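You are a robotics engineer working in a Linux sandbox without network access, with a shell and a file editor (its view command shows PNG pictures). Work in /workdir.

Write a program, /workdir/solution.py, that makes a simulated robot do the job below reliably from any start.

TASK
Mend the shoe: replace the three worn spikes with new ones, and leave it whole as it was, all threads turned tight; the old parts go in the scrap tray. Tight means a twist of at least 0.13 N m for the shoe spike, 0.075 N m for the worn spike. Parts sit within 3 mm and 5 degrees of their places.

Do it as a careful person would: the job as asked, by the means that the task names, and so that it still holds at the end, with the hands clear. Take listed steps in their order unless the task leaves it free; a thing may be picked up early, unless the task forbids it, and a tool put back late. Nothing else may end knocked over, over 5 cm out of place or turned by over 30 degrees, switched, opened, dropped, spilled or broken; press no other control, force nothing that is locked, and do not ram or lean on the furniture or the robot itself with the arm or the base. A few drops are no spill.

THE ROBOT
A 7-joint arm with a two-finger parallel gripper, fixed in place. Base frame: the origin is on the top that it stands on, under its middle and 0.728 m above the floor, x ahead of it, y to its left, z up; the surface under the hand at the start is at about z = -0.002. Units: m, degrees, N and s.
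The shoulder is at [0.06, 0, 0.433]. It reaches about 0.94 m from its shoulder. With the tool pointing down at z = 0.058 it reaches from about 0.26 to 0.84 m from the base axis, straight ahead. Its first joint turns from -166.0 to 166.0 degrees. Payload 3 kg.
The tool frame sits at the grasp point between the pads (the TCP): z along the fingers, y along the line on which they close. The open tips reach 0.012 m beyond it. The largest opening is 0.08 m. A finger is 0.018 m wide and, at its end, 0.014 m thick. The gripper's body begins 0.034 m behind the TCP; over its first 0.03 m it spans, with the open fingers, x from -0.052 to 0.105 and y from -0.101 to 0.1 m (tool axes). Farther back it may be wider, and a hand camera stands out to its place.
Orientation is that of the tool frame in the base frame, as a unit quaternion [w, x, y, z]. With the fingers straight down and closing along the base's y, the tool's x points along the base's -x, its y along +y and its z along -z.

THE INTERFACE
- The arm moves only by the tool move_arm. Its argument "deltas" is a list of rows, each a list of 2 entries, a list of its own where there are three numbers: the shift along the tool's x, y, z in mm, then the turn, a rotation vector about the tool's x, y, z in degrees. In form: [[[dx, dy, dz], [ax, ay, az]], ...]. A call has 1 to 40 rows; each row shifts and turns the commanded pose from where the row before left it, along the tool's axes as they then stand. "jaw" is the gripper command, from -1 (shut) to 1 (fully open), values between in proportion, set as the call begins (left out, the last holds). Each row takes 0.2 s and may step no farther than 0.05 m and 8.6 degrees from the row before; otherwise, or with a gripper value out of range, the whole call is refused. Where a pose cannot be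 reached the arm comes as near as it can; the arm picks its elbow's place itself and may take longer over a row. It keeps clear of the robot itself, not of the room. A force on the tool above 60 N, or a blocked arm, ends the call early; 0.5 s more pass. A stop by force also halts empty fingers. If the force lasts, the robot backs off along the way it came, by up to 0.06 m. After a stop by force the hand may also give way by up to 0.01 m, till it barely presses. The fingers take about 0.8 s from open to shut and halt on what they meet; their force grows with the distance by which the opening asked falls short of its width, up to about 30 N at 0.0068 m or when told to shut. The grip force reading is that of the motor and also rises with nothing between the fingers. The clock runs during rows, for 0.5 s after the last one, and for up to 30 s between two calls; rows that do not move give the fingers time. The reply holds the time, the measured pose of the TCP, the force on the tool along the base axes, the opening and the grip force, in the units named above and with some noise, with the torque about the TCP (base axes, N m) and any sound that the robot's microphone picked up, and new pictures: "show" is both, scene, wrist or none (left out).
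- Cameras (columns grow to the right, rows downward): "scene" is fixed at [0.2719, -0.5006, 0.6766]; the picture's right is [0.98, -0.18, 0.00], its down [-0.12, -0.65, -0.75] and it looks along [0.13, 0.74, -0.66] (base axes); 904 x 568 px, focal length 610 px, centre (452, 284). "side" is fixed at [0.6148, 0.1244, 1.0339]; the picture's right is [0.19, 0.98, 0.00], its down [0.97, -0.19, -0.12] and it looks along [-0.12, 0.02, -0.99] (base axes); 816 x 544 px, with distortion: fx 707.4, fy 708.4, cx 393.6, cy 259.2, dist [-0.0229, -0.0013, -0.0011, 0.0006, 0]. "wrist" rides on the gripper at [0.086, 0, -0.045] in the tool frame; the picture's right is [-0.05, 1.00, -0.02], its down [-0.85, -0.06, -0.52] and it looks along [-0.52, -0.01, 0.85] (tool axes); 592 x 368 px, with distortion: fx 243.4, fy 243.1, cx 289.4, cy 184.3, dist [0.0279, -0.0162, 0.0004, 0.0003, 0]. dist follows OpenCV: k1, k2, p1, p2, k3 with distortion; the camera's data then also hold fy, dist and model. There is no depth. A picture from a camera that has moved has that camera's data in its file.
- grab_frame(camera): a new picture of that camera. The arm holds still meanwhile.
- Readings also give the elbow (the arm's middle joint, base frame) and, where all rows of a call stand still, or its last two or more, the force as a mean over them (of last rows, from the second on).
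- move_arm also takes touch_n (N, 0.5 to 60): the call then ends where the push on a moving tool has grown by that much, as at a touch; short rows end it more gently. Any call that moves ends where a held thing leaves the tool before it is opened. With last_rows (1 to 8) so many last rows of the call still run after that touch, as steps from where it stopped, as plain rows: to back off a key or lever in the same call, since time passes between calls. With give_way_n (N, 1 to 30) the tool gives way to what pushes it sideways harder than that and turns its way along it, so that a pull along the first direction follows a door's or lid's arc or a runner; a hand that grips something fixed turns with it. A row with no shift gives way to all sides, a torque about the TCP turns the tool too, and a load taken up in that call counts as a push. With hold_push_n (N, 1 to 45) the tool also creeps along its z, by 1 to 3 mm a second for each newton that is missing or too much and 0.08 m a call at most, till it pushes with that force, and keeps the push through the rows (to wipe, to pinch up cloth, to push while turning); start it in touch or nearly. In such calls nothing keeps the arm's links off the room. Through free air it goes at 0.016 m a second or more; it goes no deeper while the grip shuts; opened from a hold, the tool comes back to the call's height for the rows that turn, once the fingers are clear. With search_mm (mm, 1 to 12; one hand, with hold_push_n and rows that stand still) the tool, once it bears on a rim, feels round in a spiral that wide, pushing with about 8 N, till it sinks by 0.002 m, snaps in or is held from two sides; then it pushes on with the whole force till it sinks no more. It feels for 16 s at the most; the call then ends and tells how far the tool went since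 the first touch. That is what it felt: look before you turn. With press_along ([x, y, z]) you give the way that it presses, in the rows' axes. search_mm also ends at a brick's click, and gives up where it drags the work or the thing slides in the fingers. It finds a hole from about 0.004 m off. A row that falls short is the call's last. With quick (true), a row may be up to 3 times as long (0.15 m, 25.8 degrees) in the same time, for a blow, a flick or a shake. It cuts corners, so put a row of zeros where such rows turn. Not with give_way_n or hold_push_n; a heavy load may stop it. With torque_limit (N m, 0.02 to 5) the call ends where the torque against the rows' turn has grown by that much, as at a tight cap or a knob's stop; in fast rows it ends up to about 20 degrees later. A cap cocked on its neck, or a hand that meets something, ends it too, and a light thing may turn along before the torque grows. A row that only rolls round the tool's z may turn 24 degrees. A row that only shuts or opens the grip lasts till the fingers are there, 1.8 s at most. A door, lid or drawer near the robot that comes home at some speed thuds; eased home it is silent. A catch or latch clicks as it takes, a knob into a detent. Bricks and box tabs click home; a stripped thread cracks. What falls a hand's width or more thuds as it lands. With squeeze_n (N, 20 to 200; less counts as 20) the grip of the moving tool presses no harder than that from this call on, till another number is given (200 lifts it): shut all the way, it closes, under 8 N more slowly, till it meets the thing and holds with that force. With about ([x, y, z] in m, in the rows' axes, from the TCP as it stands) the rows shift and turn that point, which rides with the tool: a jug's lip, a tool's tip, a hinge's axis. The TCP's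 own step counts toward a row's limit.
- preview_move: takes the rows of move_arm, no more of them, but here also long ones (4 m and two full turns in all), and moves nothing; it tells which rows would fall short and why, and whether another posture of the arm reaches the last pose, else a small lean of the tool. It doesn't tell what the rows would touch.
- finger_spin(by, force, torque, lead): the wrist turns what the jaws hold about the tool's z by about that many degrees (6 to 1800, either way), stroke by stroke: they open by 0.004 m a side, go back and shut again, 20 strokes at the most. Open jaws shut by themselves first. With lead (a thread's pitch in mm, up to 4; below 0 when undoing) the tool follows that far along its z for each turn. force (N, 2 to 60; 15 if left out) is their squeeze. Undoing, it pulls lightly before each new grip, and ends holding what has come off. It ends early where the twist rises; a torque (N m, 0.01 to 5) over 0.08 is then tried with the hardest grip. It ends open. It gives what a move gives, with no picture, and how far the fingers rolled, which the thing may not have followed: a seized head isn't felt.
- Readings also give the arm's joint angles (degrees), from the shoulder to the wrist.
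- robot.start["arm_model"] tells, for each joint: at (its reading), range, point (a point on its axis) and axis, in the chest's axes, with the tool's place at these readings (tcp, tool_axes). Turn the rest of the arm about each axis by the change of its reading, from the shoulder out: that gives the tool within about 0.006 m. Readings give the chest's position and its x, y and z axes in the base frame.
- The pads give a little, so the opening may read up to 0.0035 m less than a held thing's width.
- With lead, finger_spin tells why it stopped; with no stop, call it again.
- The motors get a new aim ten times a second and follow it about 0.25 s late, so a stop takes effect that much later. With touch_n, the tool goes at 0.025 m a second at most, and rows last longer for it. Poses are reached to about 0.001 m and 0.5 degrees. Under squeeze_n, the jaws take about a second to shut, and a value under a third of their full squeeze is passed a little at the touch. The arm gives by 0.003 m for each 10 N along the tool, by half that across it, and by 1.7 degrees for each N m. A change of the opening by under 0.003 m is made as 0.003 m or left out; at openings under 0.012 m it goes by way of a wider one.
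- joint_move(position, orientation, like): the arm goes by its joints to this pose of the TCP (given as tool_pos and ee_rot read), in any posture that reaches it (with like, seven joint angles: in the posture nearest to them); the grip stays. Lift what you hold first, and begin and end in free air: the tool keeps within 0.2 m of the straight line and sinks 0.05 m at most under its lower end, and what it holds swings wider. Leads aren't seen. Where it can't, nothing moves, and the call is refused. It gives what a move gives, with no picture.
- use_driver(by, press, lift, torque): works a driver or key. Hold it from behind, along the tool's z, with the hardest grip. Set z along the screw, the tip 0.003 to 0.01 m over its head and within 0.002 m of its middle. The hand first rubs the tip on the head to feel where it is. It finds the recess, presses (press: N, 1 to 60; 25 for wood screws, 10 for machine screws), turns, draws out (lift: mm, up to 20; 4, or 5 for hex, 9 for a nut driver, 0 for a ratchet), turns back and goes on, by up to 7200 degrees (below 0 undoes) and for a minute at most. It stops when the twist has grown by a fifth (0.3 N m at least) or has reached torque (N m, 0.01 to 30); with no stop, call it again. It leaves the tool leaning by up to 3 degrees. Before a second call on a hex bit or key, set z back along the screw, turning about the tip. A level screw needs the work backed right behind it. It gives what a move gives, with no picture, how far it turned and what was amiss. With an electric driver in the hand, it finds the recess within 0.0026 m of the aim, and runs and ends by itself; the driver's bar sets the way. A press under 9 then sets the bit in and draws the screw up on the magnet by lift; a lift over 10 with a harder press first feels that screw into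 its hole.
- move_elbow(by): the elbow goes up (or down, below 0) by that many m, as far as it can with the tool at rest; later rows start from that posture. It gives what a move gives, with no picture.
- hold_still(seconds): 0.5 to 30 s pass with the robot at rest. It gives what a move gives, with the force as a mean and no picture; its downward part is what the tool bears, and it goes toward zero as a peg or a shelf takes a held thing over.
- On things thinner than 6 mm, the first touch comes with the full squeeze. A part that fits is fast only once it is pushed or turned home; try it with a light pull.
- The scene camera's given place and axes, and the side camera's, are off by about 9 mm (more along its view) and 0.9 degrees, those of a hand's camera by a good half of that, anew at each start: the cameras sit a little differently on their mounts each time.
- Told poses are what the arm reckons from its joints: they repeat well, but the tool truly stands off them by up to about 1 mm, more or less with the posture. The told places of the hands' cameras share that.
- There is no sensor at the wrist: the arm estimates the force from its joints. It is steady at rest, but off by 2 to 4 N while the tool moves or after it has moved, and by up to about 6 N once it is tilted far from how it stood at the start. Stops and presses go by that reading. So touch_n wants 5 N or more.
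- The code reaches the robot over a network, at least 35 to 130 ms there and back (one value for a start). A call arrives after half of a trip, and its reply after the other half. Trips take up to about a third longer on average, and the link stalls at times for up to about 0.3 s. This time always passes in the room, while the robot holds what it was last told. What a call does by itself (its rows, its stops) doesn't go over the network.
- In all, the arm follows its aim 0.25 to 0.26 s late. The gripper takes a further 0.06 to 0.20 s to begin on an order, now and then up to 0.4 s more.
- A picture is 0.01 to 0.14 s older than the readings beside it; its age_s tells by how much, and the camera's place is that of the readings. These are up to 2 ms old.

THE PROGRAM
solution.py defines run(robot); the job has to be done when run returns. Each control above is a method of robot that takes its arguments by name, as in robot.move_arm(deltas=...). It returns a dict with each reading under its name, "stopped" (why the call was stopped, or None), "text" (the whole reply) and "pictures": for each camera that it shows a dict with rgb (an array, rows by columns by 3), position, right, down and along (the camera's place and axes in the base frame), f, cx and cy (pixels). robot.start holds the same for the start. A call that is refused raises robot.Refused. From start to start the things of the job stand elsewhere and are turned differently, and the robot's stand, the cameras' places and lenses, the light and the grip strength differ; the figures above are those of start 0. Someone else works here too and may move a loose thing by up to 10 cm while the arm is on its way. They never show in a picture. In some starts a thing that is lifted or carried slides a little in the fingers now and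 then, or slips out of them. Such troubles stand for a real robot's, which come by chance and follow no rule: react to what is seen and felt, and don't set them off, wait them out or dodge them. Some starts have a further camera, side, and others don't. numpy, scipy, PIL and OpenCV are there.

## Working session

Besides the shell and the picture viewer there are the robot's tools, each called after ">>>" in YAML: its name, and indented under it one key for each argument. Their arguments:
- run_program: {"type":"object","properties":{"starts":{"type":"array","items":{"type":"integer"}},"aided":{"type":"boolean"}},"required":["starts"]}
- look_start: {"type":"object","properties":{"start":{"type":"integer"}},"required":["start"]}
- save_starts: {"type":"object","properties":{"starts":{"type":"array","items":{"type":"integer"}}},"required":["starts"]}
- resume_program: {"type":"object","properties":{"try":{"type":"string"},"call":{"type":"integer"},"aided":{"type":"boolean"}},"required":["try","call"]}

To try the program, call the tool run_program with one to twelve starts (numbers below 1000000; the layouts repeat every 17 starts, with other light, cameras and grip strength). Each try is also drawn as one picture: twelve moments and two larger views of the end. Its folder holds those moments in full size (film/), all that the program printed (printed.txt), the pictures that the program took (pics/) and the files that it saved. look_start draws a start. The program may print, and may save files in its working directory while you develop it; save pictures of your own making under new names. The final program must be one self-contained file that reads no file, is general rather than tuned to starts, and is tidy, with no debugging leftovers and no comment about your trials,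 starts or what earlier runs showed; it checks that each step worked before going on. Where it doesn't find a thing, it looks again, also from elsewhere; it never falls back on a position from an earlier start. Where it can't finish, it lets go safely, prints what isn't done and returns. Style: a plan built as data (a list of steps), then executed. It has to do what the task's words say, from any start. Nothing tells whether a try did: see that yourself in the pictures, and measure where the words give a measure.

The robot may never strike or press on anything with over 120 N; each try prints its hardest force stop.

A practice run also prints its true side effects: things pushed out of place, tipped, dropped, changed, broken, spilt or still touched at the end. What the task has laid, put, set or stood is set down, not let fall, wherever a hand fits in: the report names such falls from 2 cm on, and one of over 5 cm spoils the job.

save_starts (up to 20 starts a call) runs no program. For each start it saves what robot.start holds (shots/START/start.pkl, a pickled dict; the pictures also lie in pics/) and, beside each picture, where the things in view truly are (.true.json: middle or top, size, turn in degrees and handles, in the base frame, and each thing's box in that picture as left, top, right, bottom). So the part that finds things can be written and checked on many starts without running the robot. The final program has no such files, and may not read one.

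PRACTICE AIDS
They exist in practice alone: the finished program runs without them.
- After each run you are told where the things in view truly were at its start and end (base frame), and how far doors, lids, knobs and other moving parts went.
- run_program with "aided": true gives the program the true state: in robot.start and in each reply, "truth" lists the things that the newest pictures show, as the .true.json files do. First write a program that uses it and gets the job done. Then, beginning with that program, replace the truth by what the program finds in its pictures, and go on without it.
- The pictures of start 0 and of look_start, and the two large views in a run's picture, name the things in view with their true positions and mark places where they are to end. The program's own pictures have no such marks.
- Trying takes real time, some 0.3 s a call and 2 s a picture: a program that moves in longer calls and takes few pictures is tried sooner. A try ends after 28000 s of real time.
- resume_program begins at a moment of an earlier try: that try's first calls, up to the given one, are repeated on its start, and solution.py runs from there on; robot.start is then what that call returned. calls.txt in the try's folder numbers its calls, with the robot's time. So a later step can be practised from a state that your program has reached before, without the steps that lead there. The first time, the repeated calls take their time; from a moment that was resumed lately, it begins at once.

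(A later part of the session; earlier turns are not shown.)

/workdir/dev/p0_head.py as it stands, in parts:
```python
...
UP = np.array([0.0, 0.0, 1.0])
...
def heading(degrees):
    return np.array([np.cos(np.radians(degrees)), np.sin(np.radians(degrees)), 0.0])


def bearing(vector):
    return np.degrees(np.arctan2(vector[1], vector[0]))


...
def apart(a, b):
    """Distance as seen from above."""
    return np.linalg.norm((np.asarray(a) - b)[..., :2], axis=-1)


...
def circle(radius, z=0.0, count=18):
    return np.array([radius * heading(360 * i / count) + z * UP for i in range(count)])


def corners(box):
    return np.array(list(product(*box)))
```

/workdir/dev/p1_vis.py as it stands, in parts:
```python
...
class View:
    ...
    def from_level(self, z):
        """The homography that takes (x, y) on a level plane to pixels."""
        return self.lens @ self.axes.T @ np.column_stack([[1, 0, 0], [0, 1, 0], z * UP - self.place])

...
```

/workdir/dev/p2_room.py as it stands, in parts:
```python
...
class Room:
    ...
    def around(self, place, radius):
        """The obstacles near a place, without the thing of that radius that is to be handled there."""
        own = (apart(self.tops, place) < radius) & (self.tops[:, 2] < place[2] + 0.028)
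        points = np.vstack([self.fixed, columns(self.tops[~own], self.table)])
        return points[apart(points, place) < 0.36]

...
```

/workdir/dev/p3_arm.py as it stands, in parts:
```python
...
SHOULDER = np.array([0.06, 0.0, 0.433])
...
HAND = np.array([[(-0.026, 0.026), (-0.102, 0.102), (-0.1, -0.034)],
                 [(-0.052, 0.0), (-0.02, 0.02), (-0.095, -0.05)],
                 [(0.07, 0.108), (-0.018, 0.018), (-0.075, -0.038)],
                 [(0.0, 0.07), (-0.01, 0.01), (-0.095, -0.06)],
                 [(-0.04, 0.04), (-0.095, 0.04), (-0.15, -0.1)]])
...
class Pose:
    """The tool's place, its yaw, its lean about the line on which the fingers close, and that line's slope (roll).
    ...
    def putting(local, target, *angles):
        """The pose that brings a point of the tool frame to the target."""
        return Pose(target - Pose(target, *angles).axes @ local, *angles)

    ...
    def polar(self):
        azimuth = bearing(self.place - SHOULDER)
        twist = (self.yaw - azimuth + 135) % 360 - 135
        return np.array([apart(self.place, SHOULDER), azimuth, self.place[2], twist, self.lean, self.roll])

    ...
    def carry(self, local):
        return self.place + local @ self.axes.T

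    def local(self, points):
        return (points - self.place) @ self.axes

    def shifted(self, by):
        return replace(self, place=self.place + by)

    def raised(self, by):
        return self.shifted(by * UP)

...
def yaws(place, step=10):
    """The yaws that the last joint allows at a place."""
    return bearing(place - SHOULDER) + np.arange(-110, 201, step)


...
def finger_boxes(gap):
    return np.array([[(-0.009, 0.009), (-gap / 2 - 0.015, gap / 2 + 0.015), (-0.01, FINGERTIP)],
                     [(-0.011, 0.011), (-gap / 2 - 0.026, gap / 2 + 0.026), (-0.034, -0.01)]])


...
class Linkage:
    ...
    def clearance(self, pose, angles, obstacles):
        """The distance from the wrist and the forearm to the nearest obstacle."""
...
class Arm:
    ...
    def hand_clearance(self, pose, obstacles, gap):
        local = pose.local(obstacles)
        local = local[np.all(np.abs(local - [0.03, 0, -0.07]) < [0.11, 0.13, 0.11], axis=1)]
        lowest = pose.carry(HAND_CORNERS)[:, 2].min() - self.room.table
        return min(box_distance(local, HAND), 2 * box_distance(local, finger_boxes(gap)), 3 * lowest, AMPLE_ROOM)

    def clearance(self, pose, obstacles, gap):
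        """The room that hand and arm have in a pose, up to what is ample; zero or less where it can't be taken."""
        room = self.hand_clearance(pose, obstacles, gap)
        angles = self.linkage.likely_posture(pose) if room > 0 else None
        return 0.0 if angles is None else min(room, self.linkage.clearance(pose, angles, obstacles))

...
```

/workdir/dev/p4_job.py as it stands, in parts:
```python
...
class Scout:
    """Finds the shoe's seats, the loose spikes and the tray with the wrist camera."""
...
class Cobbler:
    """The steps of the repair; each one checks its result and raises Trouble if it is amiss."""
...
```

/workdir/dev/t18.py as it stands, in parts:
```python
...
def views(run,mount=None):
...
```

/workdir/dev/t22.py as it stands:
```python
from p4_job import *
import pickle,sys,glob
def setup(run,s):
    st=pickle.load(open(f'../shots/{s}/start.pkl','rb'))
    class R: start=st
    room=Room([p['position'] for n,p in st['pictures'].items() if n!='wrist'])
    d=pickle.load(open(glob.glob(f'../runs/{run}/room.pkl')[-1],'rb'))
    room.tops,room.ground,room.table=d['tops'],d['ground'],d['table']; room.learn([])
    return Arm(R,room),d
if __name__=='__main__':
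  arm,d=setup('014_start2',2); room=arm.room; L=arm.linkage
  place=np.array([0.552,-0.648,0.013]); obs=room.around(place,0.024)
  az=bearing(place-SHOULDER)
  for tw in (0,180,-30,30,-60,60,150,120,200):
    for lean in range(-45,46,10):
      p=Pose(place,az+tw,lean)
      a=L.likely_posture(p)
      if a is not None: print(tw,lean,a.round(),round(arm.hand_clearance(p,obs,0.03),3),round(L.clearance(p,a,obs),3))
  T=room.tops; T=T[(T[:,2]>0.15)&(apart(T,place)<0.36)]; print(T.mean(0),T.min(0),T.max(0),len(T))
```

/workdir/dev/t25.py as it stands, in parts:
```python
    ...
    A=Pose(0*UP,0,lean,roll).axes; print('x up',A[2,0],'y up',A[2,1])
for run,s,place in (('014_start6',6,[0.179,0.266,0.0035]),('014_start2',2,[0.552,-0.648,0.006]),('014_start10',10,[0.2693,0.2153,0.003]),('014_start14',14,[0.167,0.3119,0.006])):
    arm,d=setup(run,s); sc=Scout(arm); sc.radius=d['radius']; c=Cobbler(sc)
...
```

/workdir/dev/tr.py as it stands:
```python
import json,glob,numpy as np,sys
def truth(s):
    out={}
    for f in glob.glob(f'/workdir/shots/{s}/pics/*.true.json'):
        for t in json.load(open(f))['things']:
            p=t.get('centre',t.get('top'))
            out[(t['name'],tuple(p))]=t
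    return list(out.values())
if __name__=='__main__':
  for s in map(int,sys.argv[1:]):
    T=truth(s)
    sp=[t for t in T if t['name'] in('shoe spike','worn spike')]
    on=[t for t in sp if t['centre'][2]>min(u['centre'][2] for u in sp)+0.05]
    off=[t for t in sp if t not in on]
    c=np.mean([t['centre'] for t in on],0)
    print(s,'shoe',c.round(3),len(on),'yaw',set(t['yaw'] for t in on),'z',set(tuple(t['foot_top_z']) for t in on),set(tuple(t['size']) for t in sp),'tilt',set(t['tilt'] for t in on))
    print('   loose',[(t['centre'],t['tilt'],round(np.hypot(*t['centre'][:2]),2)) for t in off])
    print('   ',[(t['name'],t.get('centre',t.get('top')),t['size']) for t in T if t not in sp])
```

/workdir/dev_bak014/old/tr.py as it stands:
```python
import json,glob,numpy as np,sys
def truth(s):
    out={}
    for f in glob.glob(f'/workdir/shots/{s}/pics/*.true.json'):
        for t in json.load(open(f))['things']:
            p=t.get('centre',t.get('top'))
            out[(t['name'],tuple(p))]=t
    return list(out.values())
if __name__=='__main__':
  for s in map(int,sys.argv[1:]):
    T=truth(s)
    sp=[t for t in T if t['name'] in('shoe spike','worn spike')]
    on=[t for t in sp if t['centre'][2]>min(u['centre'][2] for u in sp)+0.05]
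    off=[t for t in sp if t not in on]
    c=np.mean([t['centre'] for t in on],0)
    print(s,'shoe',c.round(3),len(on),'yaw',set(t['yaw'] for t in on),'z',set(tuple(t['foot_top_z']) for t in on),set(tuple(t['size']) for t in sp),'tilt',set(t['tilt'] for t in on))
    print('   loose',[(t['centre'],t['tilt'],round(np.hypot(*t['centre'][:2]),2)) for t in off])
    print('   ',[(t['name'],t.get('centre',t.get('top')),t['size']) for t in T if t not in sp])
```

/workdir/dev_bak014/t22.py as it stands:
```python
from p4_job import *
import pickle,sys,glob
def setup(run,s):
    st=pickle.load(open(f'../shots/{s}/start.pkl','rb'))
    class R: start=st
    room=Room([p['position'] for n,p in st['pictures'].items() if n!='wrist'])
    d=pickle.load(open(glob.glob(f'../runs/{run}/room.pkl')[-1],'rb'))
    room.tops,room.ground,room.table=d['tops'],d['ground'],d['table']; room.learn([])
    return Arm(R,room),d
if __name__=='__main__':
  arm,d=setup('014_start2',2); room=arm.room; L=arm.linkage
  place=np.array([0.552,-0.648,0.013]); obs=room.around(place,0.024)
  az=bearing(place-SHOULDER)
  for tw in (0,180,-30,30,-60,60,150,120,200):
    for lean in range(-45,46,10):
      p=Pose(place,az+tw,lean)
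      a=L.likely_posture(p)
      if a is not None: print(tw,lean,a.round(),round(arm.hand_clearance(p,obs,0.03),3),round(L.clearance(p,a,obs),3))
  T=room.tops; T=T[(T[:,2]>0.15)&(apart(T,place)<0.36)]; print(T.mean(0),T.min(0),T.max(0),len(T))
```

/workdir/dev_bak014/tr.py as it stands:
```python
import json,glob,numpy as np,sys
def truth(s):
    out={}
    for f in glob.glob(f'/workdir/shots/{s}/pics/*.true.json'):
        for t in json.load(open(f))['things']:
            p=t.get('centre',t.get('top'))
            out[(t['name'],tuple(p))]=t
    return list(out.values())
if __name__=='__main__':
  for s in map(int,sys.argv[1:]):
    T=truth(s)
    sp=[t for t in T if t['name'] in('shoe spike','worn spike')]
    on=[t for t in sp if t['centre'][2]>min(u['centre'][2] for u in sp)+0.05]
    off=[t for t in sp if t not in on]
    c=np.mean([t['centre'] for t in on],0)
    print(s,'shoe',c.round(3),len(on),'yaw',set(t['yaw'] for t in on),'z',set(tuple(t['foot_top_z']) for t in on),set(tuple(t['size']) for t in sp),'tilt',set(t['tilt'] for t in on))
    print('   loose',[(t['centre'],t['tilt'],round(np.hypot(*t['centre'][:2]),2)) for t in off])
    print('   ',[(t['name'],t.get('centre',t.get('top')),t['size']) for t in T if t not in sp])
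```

```bash
cd /workdir/dev; grep -n "60 N\|blocked\|force on the tool" ../runs/016_start23/log.txt | grep -v "as much as was asked" | cut -c1-420; grep -n "stopped" ../runs/016_start23/log.txt | cut -c1-200
```

```text
112: 205.2   93    ! move_arm {'deltas': 21, 'touch_n': 24} [0.2448, 0.2432, 0.0201] [ 13. -10.   1.] 0.0796 [-0.3, 0.6, 0.4] 0.21 [85, 42, -18, 144, 141, 18, -135] stops so far: 1, the hardest at 60 N stopped in row 7: the force on the tool passed its limit at 60 N (the readings are from after the stop); the commanded pose is now the measured one
114: 206.2   93    ! move_arm {'deltas': 2} [0.245, 0.2432, 0.03] [ 13. -10.   1.] 0.0796 [-1.7, -0.3, 0.1] -0.16 [85, 40, -18, 145, 140, 17, -135] stops so far: 1, the hardest at 60 N
115: 207.1   93    ! move_arm {'deltas': 1} [0.245, 0.2433, 0.0299] [ 13. -10.   1.] 0.0796 [-1.7, -0.4, 0.1] -0.16 [85, 40, -18, 145, 140, 17, -135] stops so far: 1, the hardest at 60 N
118: 212.4   93    ! move_arm {'deltas': 5, 'touch_n': 12} [0.2447, 0.1934, 0.125] [20. -0.  0.] 0.0796 [-0.6, -0.9, 0.0] 0.13 [60, 16, 6, 164, 87, -1, -88] stops so far: 1, the hardest at 60 N
119: 214.4   93    ! move_arm {'deltas': 5} [0.2954, 0.2458, 0.2018] [20.  0. -0.] 0.0796 [0.1, -0.4, 0.0] -0.11 [91, -5, -48, 166, -13, 17, -11] stops so far: 1, the hardest at 60 N
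120: 216.9   93    ! joint_move {'position': [0.27, 0.22, 0.22], 'orientation': [-0.21, 0.44, 0.87, 0.11], 'like': [40.51, -11.33, -0.41, 168.88, 55.08, 33.36, 44.09]} [0.2721, 0.2222, 0.222] [-100.   27.    0.] 0.0796 [-0.9, -0.8, 1.0] 0.12 [40, -11, 0, 169, 55, 33, 44] stops so far: 1, the hardest at 60 N
121: 217.9   93    ! move_arm {'deltas': 1} [0.272, 0.2222, 0.222] [-100.   27.    0.] 0.0796 [-1.1, -0.7, 1.1] 0.13 [40, -11, 0, 169, 56, 33, 44] stops so far: 1, the hardest at 60 N
123: 220.5   93    ! move_arm {'deltas': 8} [0.2664, 0.2243, 0.2229] [-44.  27.  -0.] 0.0796 [0.3, -0.8, 0.6] 0.03 [39, -4, 2, 158, 21, 50, 20] stops so far: 1, the hardest at 60 N
124: 221.4   93    ! move_arm {'deltas': 1} [0.2663, 0.2242, 0.2228] [-44.  27.  -0.] 0.0796 [0.3, -0.8, 0.5] 0.03 [39, -4, 2, 158, 21, 50, 20] stops so far: 1, the hardest at 60 N
126: 224.0   93    ! move_arm {'deltas': 8} [0.2599, 0.2194, 0.2225] [13. 27.  0.] 0.0796 [-0.8, -0.6, 1.2] 0.09 [42, -3, 8, 157, -5, 53, -7] stops so far: 1, the hardest at 60 N
127: 224.8   93    ! move_arm {'deltas': 1} [0.2598, 0.2194, 0.2225] [13. 27.  0.] 0.0796 [-0.7, -0.6, 1.2] 0.09 [42, -3, 8, 157, -5, 53, -6] stops so far: 1, the hardest at 60 N
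129: 227.4   93    ! move_arm {'deltas': 8} [0.2616, 0.2133, 0.2224] [71. 27. -0.] 0.0796 [-0.6, 1.3, 1.0] 0.05 [45, -10, 12, 166, -33, 42, -33] stops so far: 1, the hardest at 60 N
130: 228.3   93    ! move_arm {'deltas': 1} [0.2616, 0.2133, 0.2224] [71. 27. -0.] 0.0796 [-0.8, 1.4, 1.0] 0.01 [45, -10, 12, 166, -33, 42, -33] stops so far: 1, the hardest at 60 N
133: 234.1   98    ! move_arm {'deltas': 4} [0.1882, 0.2624, 0.222] [71. 27. -0.] 0.0796 [0.9, 0.7, 1.0] 0.05 [54, -10, 20, 166, -31, 41, -34] stops so far: 1, the hardest at 60 N
134: 235.0   98    ! move_arm {'deltas': 1} [0.1885, 0.2622, 0.222] [71. 27. -0.] 0.0796 [1.2, 0.6, 1.0] 0.06 [54, -10, 20, 166, -31, 41, -35] stops so far: 1, the hardest at 60 N
136: 237.6   98    ! move_arm {'deltas': 8} [0.1856, 0.2698, 0.2223] [13. 27. -0.] 0.0796 [-0.2, 0.4, 0.9] 0.03 [50, -3, 18, 156, -5, 53, -7] stops so far: 1, the hardest at 60 N
137: 238.5   98    ! move_arm {'deltas': 1} [0.1855, 0.2698, 0.2223] [13. 27. -0.] 0.0796 [-0.3, 0.4, 0.9] 0.02 [50, -3, 18, 156, -5, 53, -7] stops so far: 1, the hardest at 60 N
139: 241.1   98    ! move_arm {'deltas': 8} [0.1911, 0.2746, 0.2226] [-44.  27.  -0.] 0.0796 [-0.4, -0.9, 1.0] 0.11 [44, -4, 13, 158, 22, 51, 19] stops so far: 1, the hardest at 60 N
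140: 242.0   98    ! move_arm {'deltas': 1} [0.1906, 0.2748, 0.2225] [-44.  27.  -0.] 0.0796 [-0.5, -1.0, 1.2] 0.1 [45, -4, 13, 158, 22, 51, 20] stops so far: 1, the hardest at 60 N
142: 244.6   98    ! move_arm {'deltas': 8} [0.1969, 0.2751, 0.2224] [-100.   27.    0.] 0.0796 [-1.1, -1.1, 1.3] 0.02 [48, -11, 10, 169, 58, 35, 43] stops so far: 1, the hardest at 60 N
143: 245.5   98    ! move_arm {'deltas': 1} [0.1964, 0.2748, 0.2223] [-100.   27.    0.] 0.0796 [-1.0, -1.2, 1.0] 0.09 [48, -11, 10, 169, 58, 35, 42] stops so far: 1, the hardest at 60 N
155: 255.7  107    ! move_arm {'deltas': 1, 'jaw': 1.0} [0.1964, 0.2748, 0.2223] [-100.   27.    0.] 0.0796 [-1.0, -1.2, 1.1] 0.09 [48, -11, 10, 169, 58, 35, 42] stops so far: 1, the hardest at 60 N
156: 258.8  108    ! joint_move {'position': [0.34, 0.2, 0.2], 'orientation': [0.0, -0.53, 0.85, 0.0], 'like': [35.48, -3.51, -0.0, 166.84, -0.18, 16.68, -27.99]} [0.3367, 0.1974, 0.2025] [28. -0. -0.] 0.0796 [-0.6, 0.8, 0.6] 0.04 [34, -4, 2, 167, 0, 16, -29] stops so far: 1, the hardest at 60 N
157: 260.1  108    ! move_arm {'deltas': 2} [0.3305, 0.1925, 0.2025] [ 28. -10.   0.] 0.0796 [0.3, 0.6, 0.8] 0.09 [48, -4, -5, 171, 39, 5, -60] stops so far: 1, the hardest at 60 N
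158: 268.2  108    ! move_arm {'deltas': 8, 'touch_n': 12} [0.2363, 0.2484, 0.0507] [  9. -10.  -0.] 0.0796 [1.0, -0.5, 2.1] 0.17 [82, 35, -15, 146, 144, 12, -137] stops so far: 1, the hardest at 60 N
159: 269.4  108    ! move_arm {'deltas': 1, 'touch_n': 12} [0.2359, 0.2474, 0.0364] [  9. -10.  -0.] 0.0796 [-0.6, 0.6, 1.3] 0.18 [83, 38, -15, 145, 146, 14, -138] stops so far: 1, the hardest at 60 N
163: 275.1  108    ! move_arm {'deltas': 1} [0.2361, 0.2487, 0.0205] [  9. -10.   0.] 0.0792 [0.1, 0.0, 7.3] 0.26 [83, 41, -15, 143, 146, 16, -138] stops so far: 1, the hardest at 60 N
164: 280.0  108    ! move_arm {'deltas': 21, 'touch_n': 24} [0.3219, 0.1982, 0.0196] [ 27. -10.   0.] 0.0796 [-0.1, 0.0, -0.2] 0.1 [71, 43, -20, 142, 132, 20, -138] stops so far: 1, the hardest at 60 N
166: 281.0  108    ! move_arm {'deltas': 2} [0.3227, 0.1983, 0.0302] [ 27. -10.   0.] 0.0796 [0.7, 0.7, -0.1] 0.11 [71, 41, -20, 143, 130, 18, -138] stops so far: 1, the hardest at 60 N
167: 281.9  108    ! move_arm {'deltas': 1} [0.3227, 0.1984, 0.03] [ 27. -10.  -0.] 0.0796 [0.7, 0.7, 0.0] 0.11 [71, 41, -20, 143, 130, 18, -138] stops so far: 1, the hardest at 60 N
170: 283.6  108    ! move_arm {'deltas': 4} [0.3219, 0.1988, 0.1246] [27.  0. -0.] 0.0796 [-0.5, 0.4, -0.3] 0.14 [72, 18, -20, 159, 64, 7, -74] stops so far: 1, the hardest at 60 N
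171: 285.3  108    ! move_arm {'deltas': 4} [0.3318, 0.2044, 0.2026] [27. -0. -0.] 0.0796 [-0.3, -0.1, -0.2] 0.07 [97, -7, -66, 166, -23, 18, -11] stops so far: 1, the hardest at 60 N
172: 288.2  108    ! joint_move {'position': [0.03, 0.33, 0.22], 'orientation': [-0.23, 0.04, 0.97, 0.01], 'like': [88.71, -7.75, 0.18, 164.92, 54.93, 33.52, 44.71]} [0.0326, 0.3294, 0.2217] [-100.   27.    0.] 0.0796 [0.0, -1.2, 0.4] 0.15 [87, -8, 2, 165, 56, 33, 44] stops so far: 1, the hardest at 60 N
173: 289.2  108    ! move_arm {'deltas': 1} [0.0329, 0.3295, 0.2218] [-100.   27.    0.] 0.0796 [0.1, -1.1, 0.4] 0.14 [87, -8, 2, 165, 55, 33, 44] stops so far: 1, the hardest at 60 N
175: 291.8  108    ! move_arm {'deltas': 8} [0.0269, 0.3262, 0.2227] [-44.  27.  -0.] 0.0796 [1.1, 0.4, 0.7] -0.04 [85, -1, 4, 154, 21, 51, 21] stops so far: 1, the hardest at 60 N
176: 292.6  108    ! move_arm {'deltas': 1} [0.027, 0.3262, 0.2226] [-44.  27.  -0.] 0.0796 [1.0, 0.2, 0.6] -0.05 [85, -1, 4, 154, 21, 51, 21] stops so far: 1, the hardest at 60 N
178: 295.2  108    ! move_arm {'deltas': 8} [0.0263, 0.3191, 0.2227] [13. 27. -0.] 0.0796 [-1.0, 1.5, 1.3] 0.11 [88, 0, 10, 152, -6, 54, -6] stops so far: 1, the hardest at 60 N
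179: 296.1  108    ! move_arm {'deltas': 1} [0.0266, 0.3192, 0.2229] [13. 27. -0.] 0.0796 [-1.1, 1.5, 1.4] 0.12 [88, 0, 10, 152, -6, 54, -6] stops so far: 1, the hardest at 60 N
181: 298.6  108    ! move_arm {'deltas': 8} [0.0317, 0.3145, 0.2227] [71. 27.  0.] 0.0796 [-0.7, 2.2, 0.7] 0.11 [89, -6, 15, 162, -33, 43, -34] stops so far: 1, the hardest at 60 N
182: 299.5  108    ! move_arm {'deltas': 1} [0.0316, 0.3144, 0.2225] [71. 27.  0.] 0.0796 [-0.6, 2.0, 0.8] 0.11 [89, -6, 15, 162, -33, 43, -34] stops so far: 1, the hardest at 60 N
184: 302.1  108    ! move_arm {'deltas': 8} [0.0393, 0.3174, 0.2218] [129.  27.  -0.] 0.0796 [-0.9, -0.7, 1.6] 0.05 [84, -11, 7, 170, -82, 19, -52] stops so far: 1, the hardest at 60 N
185: 303.0  108    ! move_arm {'deltas': 1} [0.0392, 0.3175, 0.2218] [129.  27.  -0.] 0.0796 [-1.0, -0.7, 1.5] 0.03 [85, -11, 7, 170, -82, 19, -52] stops so far: 1, the hardest at 60 N
197: 313.5  119    ! move_arm {'deltas': 1, 'jaw': 1.0} [0.0393, 0.3176, 0.2218] [129.  27.  -0.] 0.0796 [-0.9, -0.7, 1.6] 0.03 [85, -11, 7, 170, -82, 19, -52] stops so far: 1, the hardest at 60 N
198: 316.3  119    ! joint_move {'position': [0.03, 0.37, 0.2], 'orientation': [0.0, 1.0, 0.04, -0.0], 'like': [94.64, 0.37, -0.01, 161.49, -0.08, 18.09, -89.96]} [0.0301, 0.3696, 0.2021] [90. -0.  0.] 0.0796 [-0.7, -0.7, 1.8] 0.18 [93, 0, 1, 161, 0, 18, -90] stops so far: 1, the hardest at 60 N
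199: 318.5  119    ! move_arm {'deltas': 7} [0.0298, 0.3696, 0.05] [90.  0. -0.] 0.0796 [-0.2, 0.8, 1.6] 0.23 [95, 34, -1, 152, -4, -7, -86] stops so far: 1, the hardest at 60 N
200: 319.8  119    ! move_arm {'deltas': 1, 'touch_n': 12} [0.0295, 0.3694, 0.0352] [90. -0. -0.] 0.0796 [-0.1, -0.1, 1.0] 0.18 [94, 38, -1, 151, -5, -9, -86] stops so far: 1, the hardest at 60 N
204: 325.0  119    ! move_arm {'deltas': 1} [0.0297, 0.3699, 0.0193] [90. -0. -0.] 0.0792 [-1.3, 0.6, 2.7] 0.25 [94, 41, -1, 149, -5, -10, -86] stops so far: 1, the hardest at 60 N
205: 327.8  119    ! move_arm {'deltas': 11, 'touch_n': 24} [-0.0188, 0.3567, 0.0185] [82. -0.  0.] 0.0796 [-1.4, 0.2, 0.6] 0.14 [102, 41, 0, 150, -1, -11, -81] stops so far: 1, the hardest at 60 N
207: 328.9  119    ! move_arm {'deltas': 2} [-0.0182, 0.3569, 0.0279] [82. -0.  0.] 0.0796 [-1.0, -1.3, -0.5] -0.01 [102, 39, 0, 151, -2, -10, -81] stops so far: 1, the hardest at 60 N
208: 329.7  119    ! move_arm {'deltas': 1} [-0.0185, 0.3567, 0.0279] [82. -0.  0.] 0.0796 [-1.0, -1.3, -0.5] 0.0 [102, 39, 0, 151, -2, -10, -81] stops so far: 1, the hardest at 60 N
211: 332.0  119    ! move_arm {'deltas': 7} [-0.0185, 0.3566, 0.2028] [82.  0.  0.] 0.0796 [-0.7, 0.2, -0.6] 0.09 [98, 0, 4, 162, -1, 18, -82] stops so far: 1, the hardest at 60 N
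66: 128.1   49    ! move_arm {'deltas': 40, 'touch_n': 6} [0.2082, 0.3947, 0.1608] [20.  0.  0.] 0.0 [-0.8, -0.5, 3.2] 0.13 [61, 14, 7, 151, -7, 15, -15] stopped in row 33: the force on the tool chang
108: 202.4   93    ! move_arm {'deltas': 22, 'touch_n': 6} [0.2251, 0.2518, 0.0208] [  9. -10.   0.] 0.0796 [0.1, -0.4, 1.1] 0.19 [88, 42, -17, 144, 145, 17, -136] stopped in row 20: the force on the 
112: 205.2   93    ! move_arm {'deltas': 21, 'touch_n': 24} [0.2448, 0.2432, 0.0201] [ 13. -10.   1.] 0.0796 [-0.3, 0.6, 0.4] 0.21 [85, 42, -18, 144, 141, 18, -135] stops so far: 1, the hardest at 60 
160: 274.3  108    ! move_arm {'deltas': 22, 'touch_n': 6} [0.236, 0.2485, 0.0209] [  9. -10.   0.] 0.0796 [-0.8, -0.4, 0.8] 0.12 [83, 41, -15, 143, 146, 16, -138] stops so far: 1, the hardest at 60 N
201: 324.1  119    ! move_arm {'deltas': 22, 'touch_n': 6} [0.0297, 0.3699, 0.0195] [90. -0. -0.] 0.0796 [-1.1, 0.3, 0.6] 0.25 [94, 41, -1, 149, -5, -10, -86] stops so far: 1, the hardest at 60 N stop
```

```bash
cd /workdir/dev; cat > t26.py <<'E'
from t22 import *
import time,tr
for run,s,place in (('014_start6',6,[0.179,0.266,0.0035]),('016_start23',6,[0.179,0.266,0.0035]),('014_start10',10,[0.2693,0.2153,0.003]),('014_start14',14,[0.167,0.3119,0.006]),('014_start2',2,[0.552,-0.648,0.006])):
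    arm,d=setup(run,s); sc=Scout(arm); R=sc.radius=d['radius']; c=Cobbler(sc); room=arm.room
    T=min(tr.truth(s),key=lambda t:np.linalg.norm(np.array(t.get('centre',[9,9,9]))-place)); place=np.array(T['centre'])+0.003*UP
    obs=room.around(place,2.2*R); t0=time.time(); res=[]
    for yaw,lean,roll,side,dx in product(yaws(place,10 if s==2 else 5),range(-30,51,5),(0,15,30),(1,-1),(0,) if s==2 else (-0.004,0,0.004)):
        p=Pose.putting([dx,side*0.04,0.0075],place,yaw,lean,-side*roll); p=p.shifted(side*(R+0.003)*heading(yaw+90))
        tips=p.carry(corners([(-0.009,0.009),(side*0.054,),(0.012,)]))[:,2].min(); p=p.raised(max(0,room.table+0.0025-tips))
        h=arm.hand_clearance(p,obs,0.08)
        if h>0.001: res.append((arm.clearance(p,obs,0.08),arm.clearance(p.raised(0.03),obs,0.08),h,p.polar[3],lean,roll,side,dx))
    res.sort(key=lambda r:-min(r[:2]))
    print(run,len(res),round(time.time()-t0))
    for r in res[:3]: print(np.round(r,4))
    print('roll 0'); 
    for r in [r for r in res if r[5]==0][:3]: print(np.round(r,4))
    print('hand only',np.round(max(res,key=lambda r:r[2]),4))
E
python t26.py
```

```text
014_start6 17 13
[  0.0045   0.0045   0.0045  19.719  -10.       0.       1.       0.    ]
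[  0.0041   0.0041   0.0041  22.4308 -10.      30.      -1.      -0.004 ]
[  0.0035   0.0035   0.0035  24.5814 -10.       0.       1.       0.    ]
roll 0
[  0.0045   0.0045   0.0045  19.719  -10.       0.       1.       0.    ]
[  0.0035   0.0035   0.0035  24.5814 -10.       0.       1.       0.    ]
[  0.0022   0.0034   0.0022  14.8231 -10.       0.       1.       0.    ]
hand only [  0.0045   0.0045   0.0045  19.719  -10.       0.       1.       0.    ]
016_start23 1 12
[ 0.0012  0.0015  0.0012 37.84    5.     30.      1.     -0.004 ]
roll 0
hand only [ 0.0012  0.0015  0.0012 37.84    5.     30.      1.     -0.004 ]
014_start10 454 15
[  0.0125   0.0119   0.0125   1.6238 -30.      30.      -1.      -0.004 ]
[  0.0111   0.0114   0.0111   0.7389 -25.      15.      -1.       0.    ]
[  0.0107   0.0107   0.0107   0.6627 -25.      15.      -1.      -0.004 ]
roll 0
[  0.0091   0.0084   0.0091 -15.4424 -20.       0.       1.       0.    ]
[  0.0089   0.0079   0.0089 -15.6414 -20.       0.       1.      -0.004 ]
[  0.0087   0.007    0.0087 -20.6206 -20.       0.       1.       0.    ]
hand only [  0.       0.       0.0156  -0.7252 -30.      15.       1.       0.    ]
014_start14 227 12
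[  0.0099   0.0107   0.0099 -43.4664 -20.      30.       1.      -0.004 ]
[  0.0094   0.0123   0.0094 170.2848  20.       0.       1.       0.004 ]
[  0.0086   0.0086   0.0086 170.3952  20.       0.       1.       0.    ]
roll 0
[  0.0094   0.0123   0.0094 170.2848  20.       0.       1.       0.004 ]
[  0.0086   0.0086   0.0086 170.3952  20.       0.       1.       0.    ]
[  0.0083   0.0083   0.0083 170.3002  15.       0.       1.       0.004 ]
hand only [  0.0099   0.0107   0.0099 -43.4664 -20.      30.       1.      -0.004 ]
014_start2 2909 40
[  0.025    0.025    0.025    8.8087 -25.      30.      -1.       0.    ]
[  0.025    0.025    0.025    8.8109 -20.      30.      -1.       0.    ]
[  0.025    0.025    0.025  188.8109  20.      30.       1.       0.    ]
roll 0
[   0.0203    0.025     0.0203 -110.3997   30.        0.        1.        0.    ]
[   0.018     0.0213    0.025  -110.4393   25.        0.        1.        0.    ]
[   0.0143    0.025     0.0143 -110.362    35.        0.        1.        0.    ]
hand only [  0.025    0.025    0.025    8.8087 -25.      30.      -1.       0.    ]
```

```bash
cd /workdir/dev; cat > t27.py <<'E'
from t22 import *
import tr
from t18 import views
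ims=[]
for run in ('014_start6','016_start23'):
    arm,d=setup(run,6); room=arm.room; R=d['radius']; place=np.array([0.179,0.266,0.003])
    V,_=views(run); S=2400; x0,y0=0.09,0.14; N=620
    z=np.mean(d['seats'],0)[2]-R
    H=np.array([[1/S,0,x0],[0,-1/S,y0+N/S],[0,0,1]])
    v=min(V[19:25] if '23' in run else V[14:19],key=lambda v:apart(v.place,[0.19,0.31]*1+[0]))
    im=cv2.warpPerspective(v.rgb,v.from_level(z)@H,(N,N),flags=cv2.INTER_LINEAR|cv2.WARP_INVERSE_MAP).astype(np.uint8)[...,::-1].copy()
    px=lambda p:np.column_stack([(p[:,0]-x0)*S,N-(p[:,1]-y0)*S]).astype(np.int32)
    T=room.tops; T=T[T[:,2]>0.04]; T=T[np.argsort(T[:,2])]
    for q,p in zip(px(T),T): cv2.circle(im,tuple(q.tolist()),1,(255,0,0) if p[2]<0.095 else (255,255,0) if p[2]<0.115 else (0,255,0) if p[2]<0.137 else (0,0,255),-1)
    cv2.polylines(im,[px(np.array([[0,0.22],[0.15,0.22],[0.15,0]]))],False,(255,255,255))
    yaw=bearing(place-SHOULDER)+15; p=Pose.putting([0,0.04-R-0.003,0.0075],place,yaw,-10)
    for b in HAND: cv2.polylines(im,[cv2.convexHull(px(p.carry(corners(b))))],True,(255,0,255))
    obs=room.around(place,2.2*R)
    for b in list(HAND)+list(finger_boxes(0.08)):
        l=p.local(obs); dd=np.linalg.norm(np.maximum(np.abs(l-b.mean(1))-np.ptp(b,axis=1)/2,0),axis=1); print(run,b.ravel(),dd.min().round(4),obs[dd.argmin()])
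    cv2.circle(im,tuple(px(place[None])[0].tolist()),int(R*S),(0,128,255),2)
    ims.append(im)
cv2.imwrite('../view/m.png',np.hstack(ims))
E
python t27.py
```

```text
014_start6 [-0.026  0.026 -0.102  0.102 -0.1   -0.034] 0.0061 [0.15  0.22  0.102]
014_start6 [-0.052  0.    -0.02   0.02  -0.095 -0.05 ] 0.0045 [0.1956 0.3078 0.0794]
014_start6 [ 0.07   0.108 -0.018  0.018 -0.075 -0.038] 0.0135 [0.1535 0.1461 0.0676]
014_start6 [ 0.     0.07  -0.01   0.01  -0.095 -0.06 ] 0.0291 [0.1529 0.1714 0.0764]
014_start6 [-0.04   0.04  -0.095  0.04  -0.15  -0.1  ] 0.0065 [0.15  0.22  0.102]
014_start6 [-0.009  0.009 -0.055  0.055 -0.01   0.012] 0.0175 [0.1824 0.2377 0.0056]
014_start6 [-0.011  0.011 -0.066  0.066 -0.034 -0.01 ] 0.0186 [0.1824 0.2377 0.0056]
016_start23 [-0.026  0.026 -0.102  0.102 -0.1   -0.034] 0.0061 [0.15  0.22  0.102]
016_start23 [-0.052  0.    -0.02   0.02  -0.095 -0.05 ] 0.0046 [0.1955 0.308  0.0793]
016_start23 [ 0.07   0.108 -0.018  0.018 -0.075 -0.038] 0.0171 [0.15  0.149 0.062]
016_start23 [ 0.     0.07  -0.01   0.01  -0.095 -0.06 ] 0.0314 [0.15   0.1774 0.062 ]
016_start23 [-0.04   0.04  -0.095  0.04  -0.15  -0.1  ] 0.0065 [0.15  0.22  0.102]
016_start23 [-0.009  0.009 -0.055  0.055 -0.01   0.012] 0.0 [0.2038 0.2565 0.0057]
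016_start23 [-0.011  0.011 -0.066  0.066 -0.034 -0.01 ] 0.0096 [0.2003 0.2483 0.0087]
```

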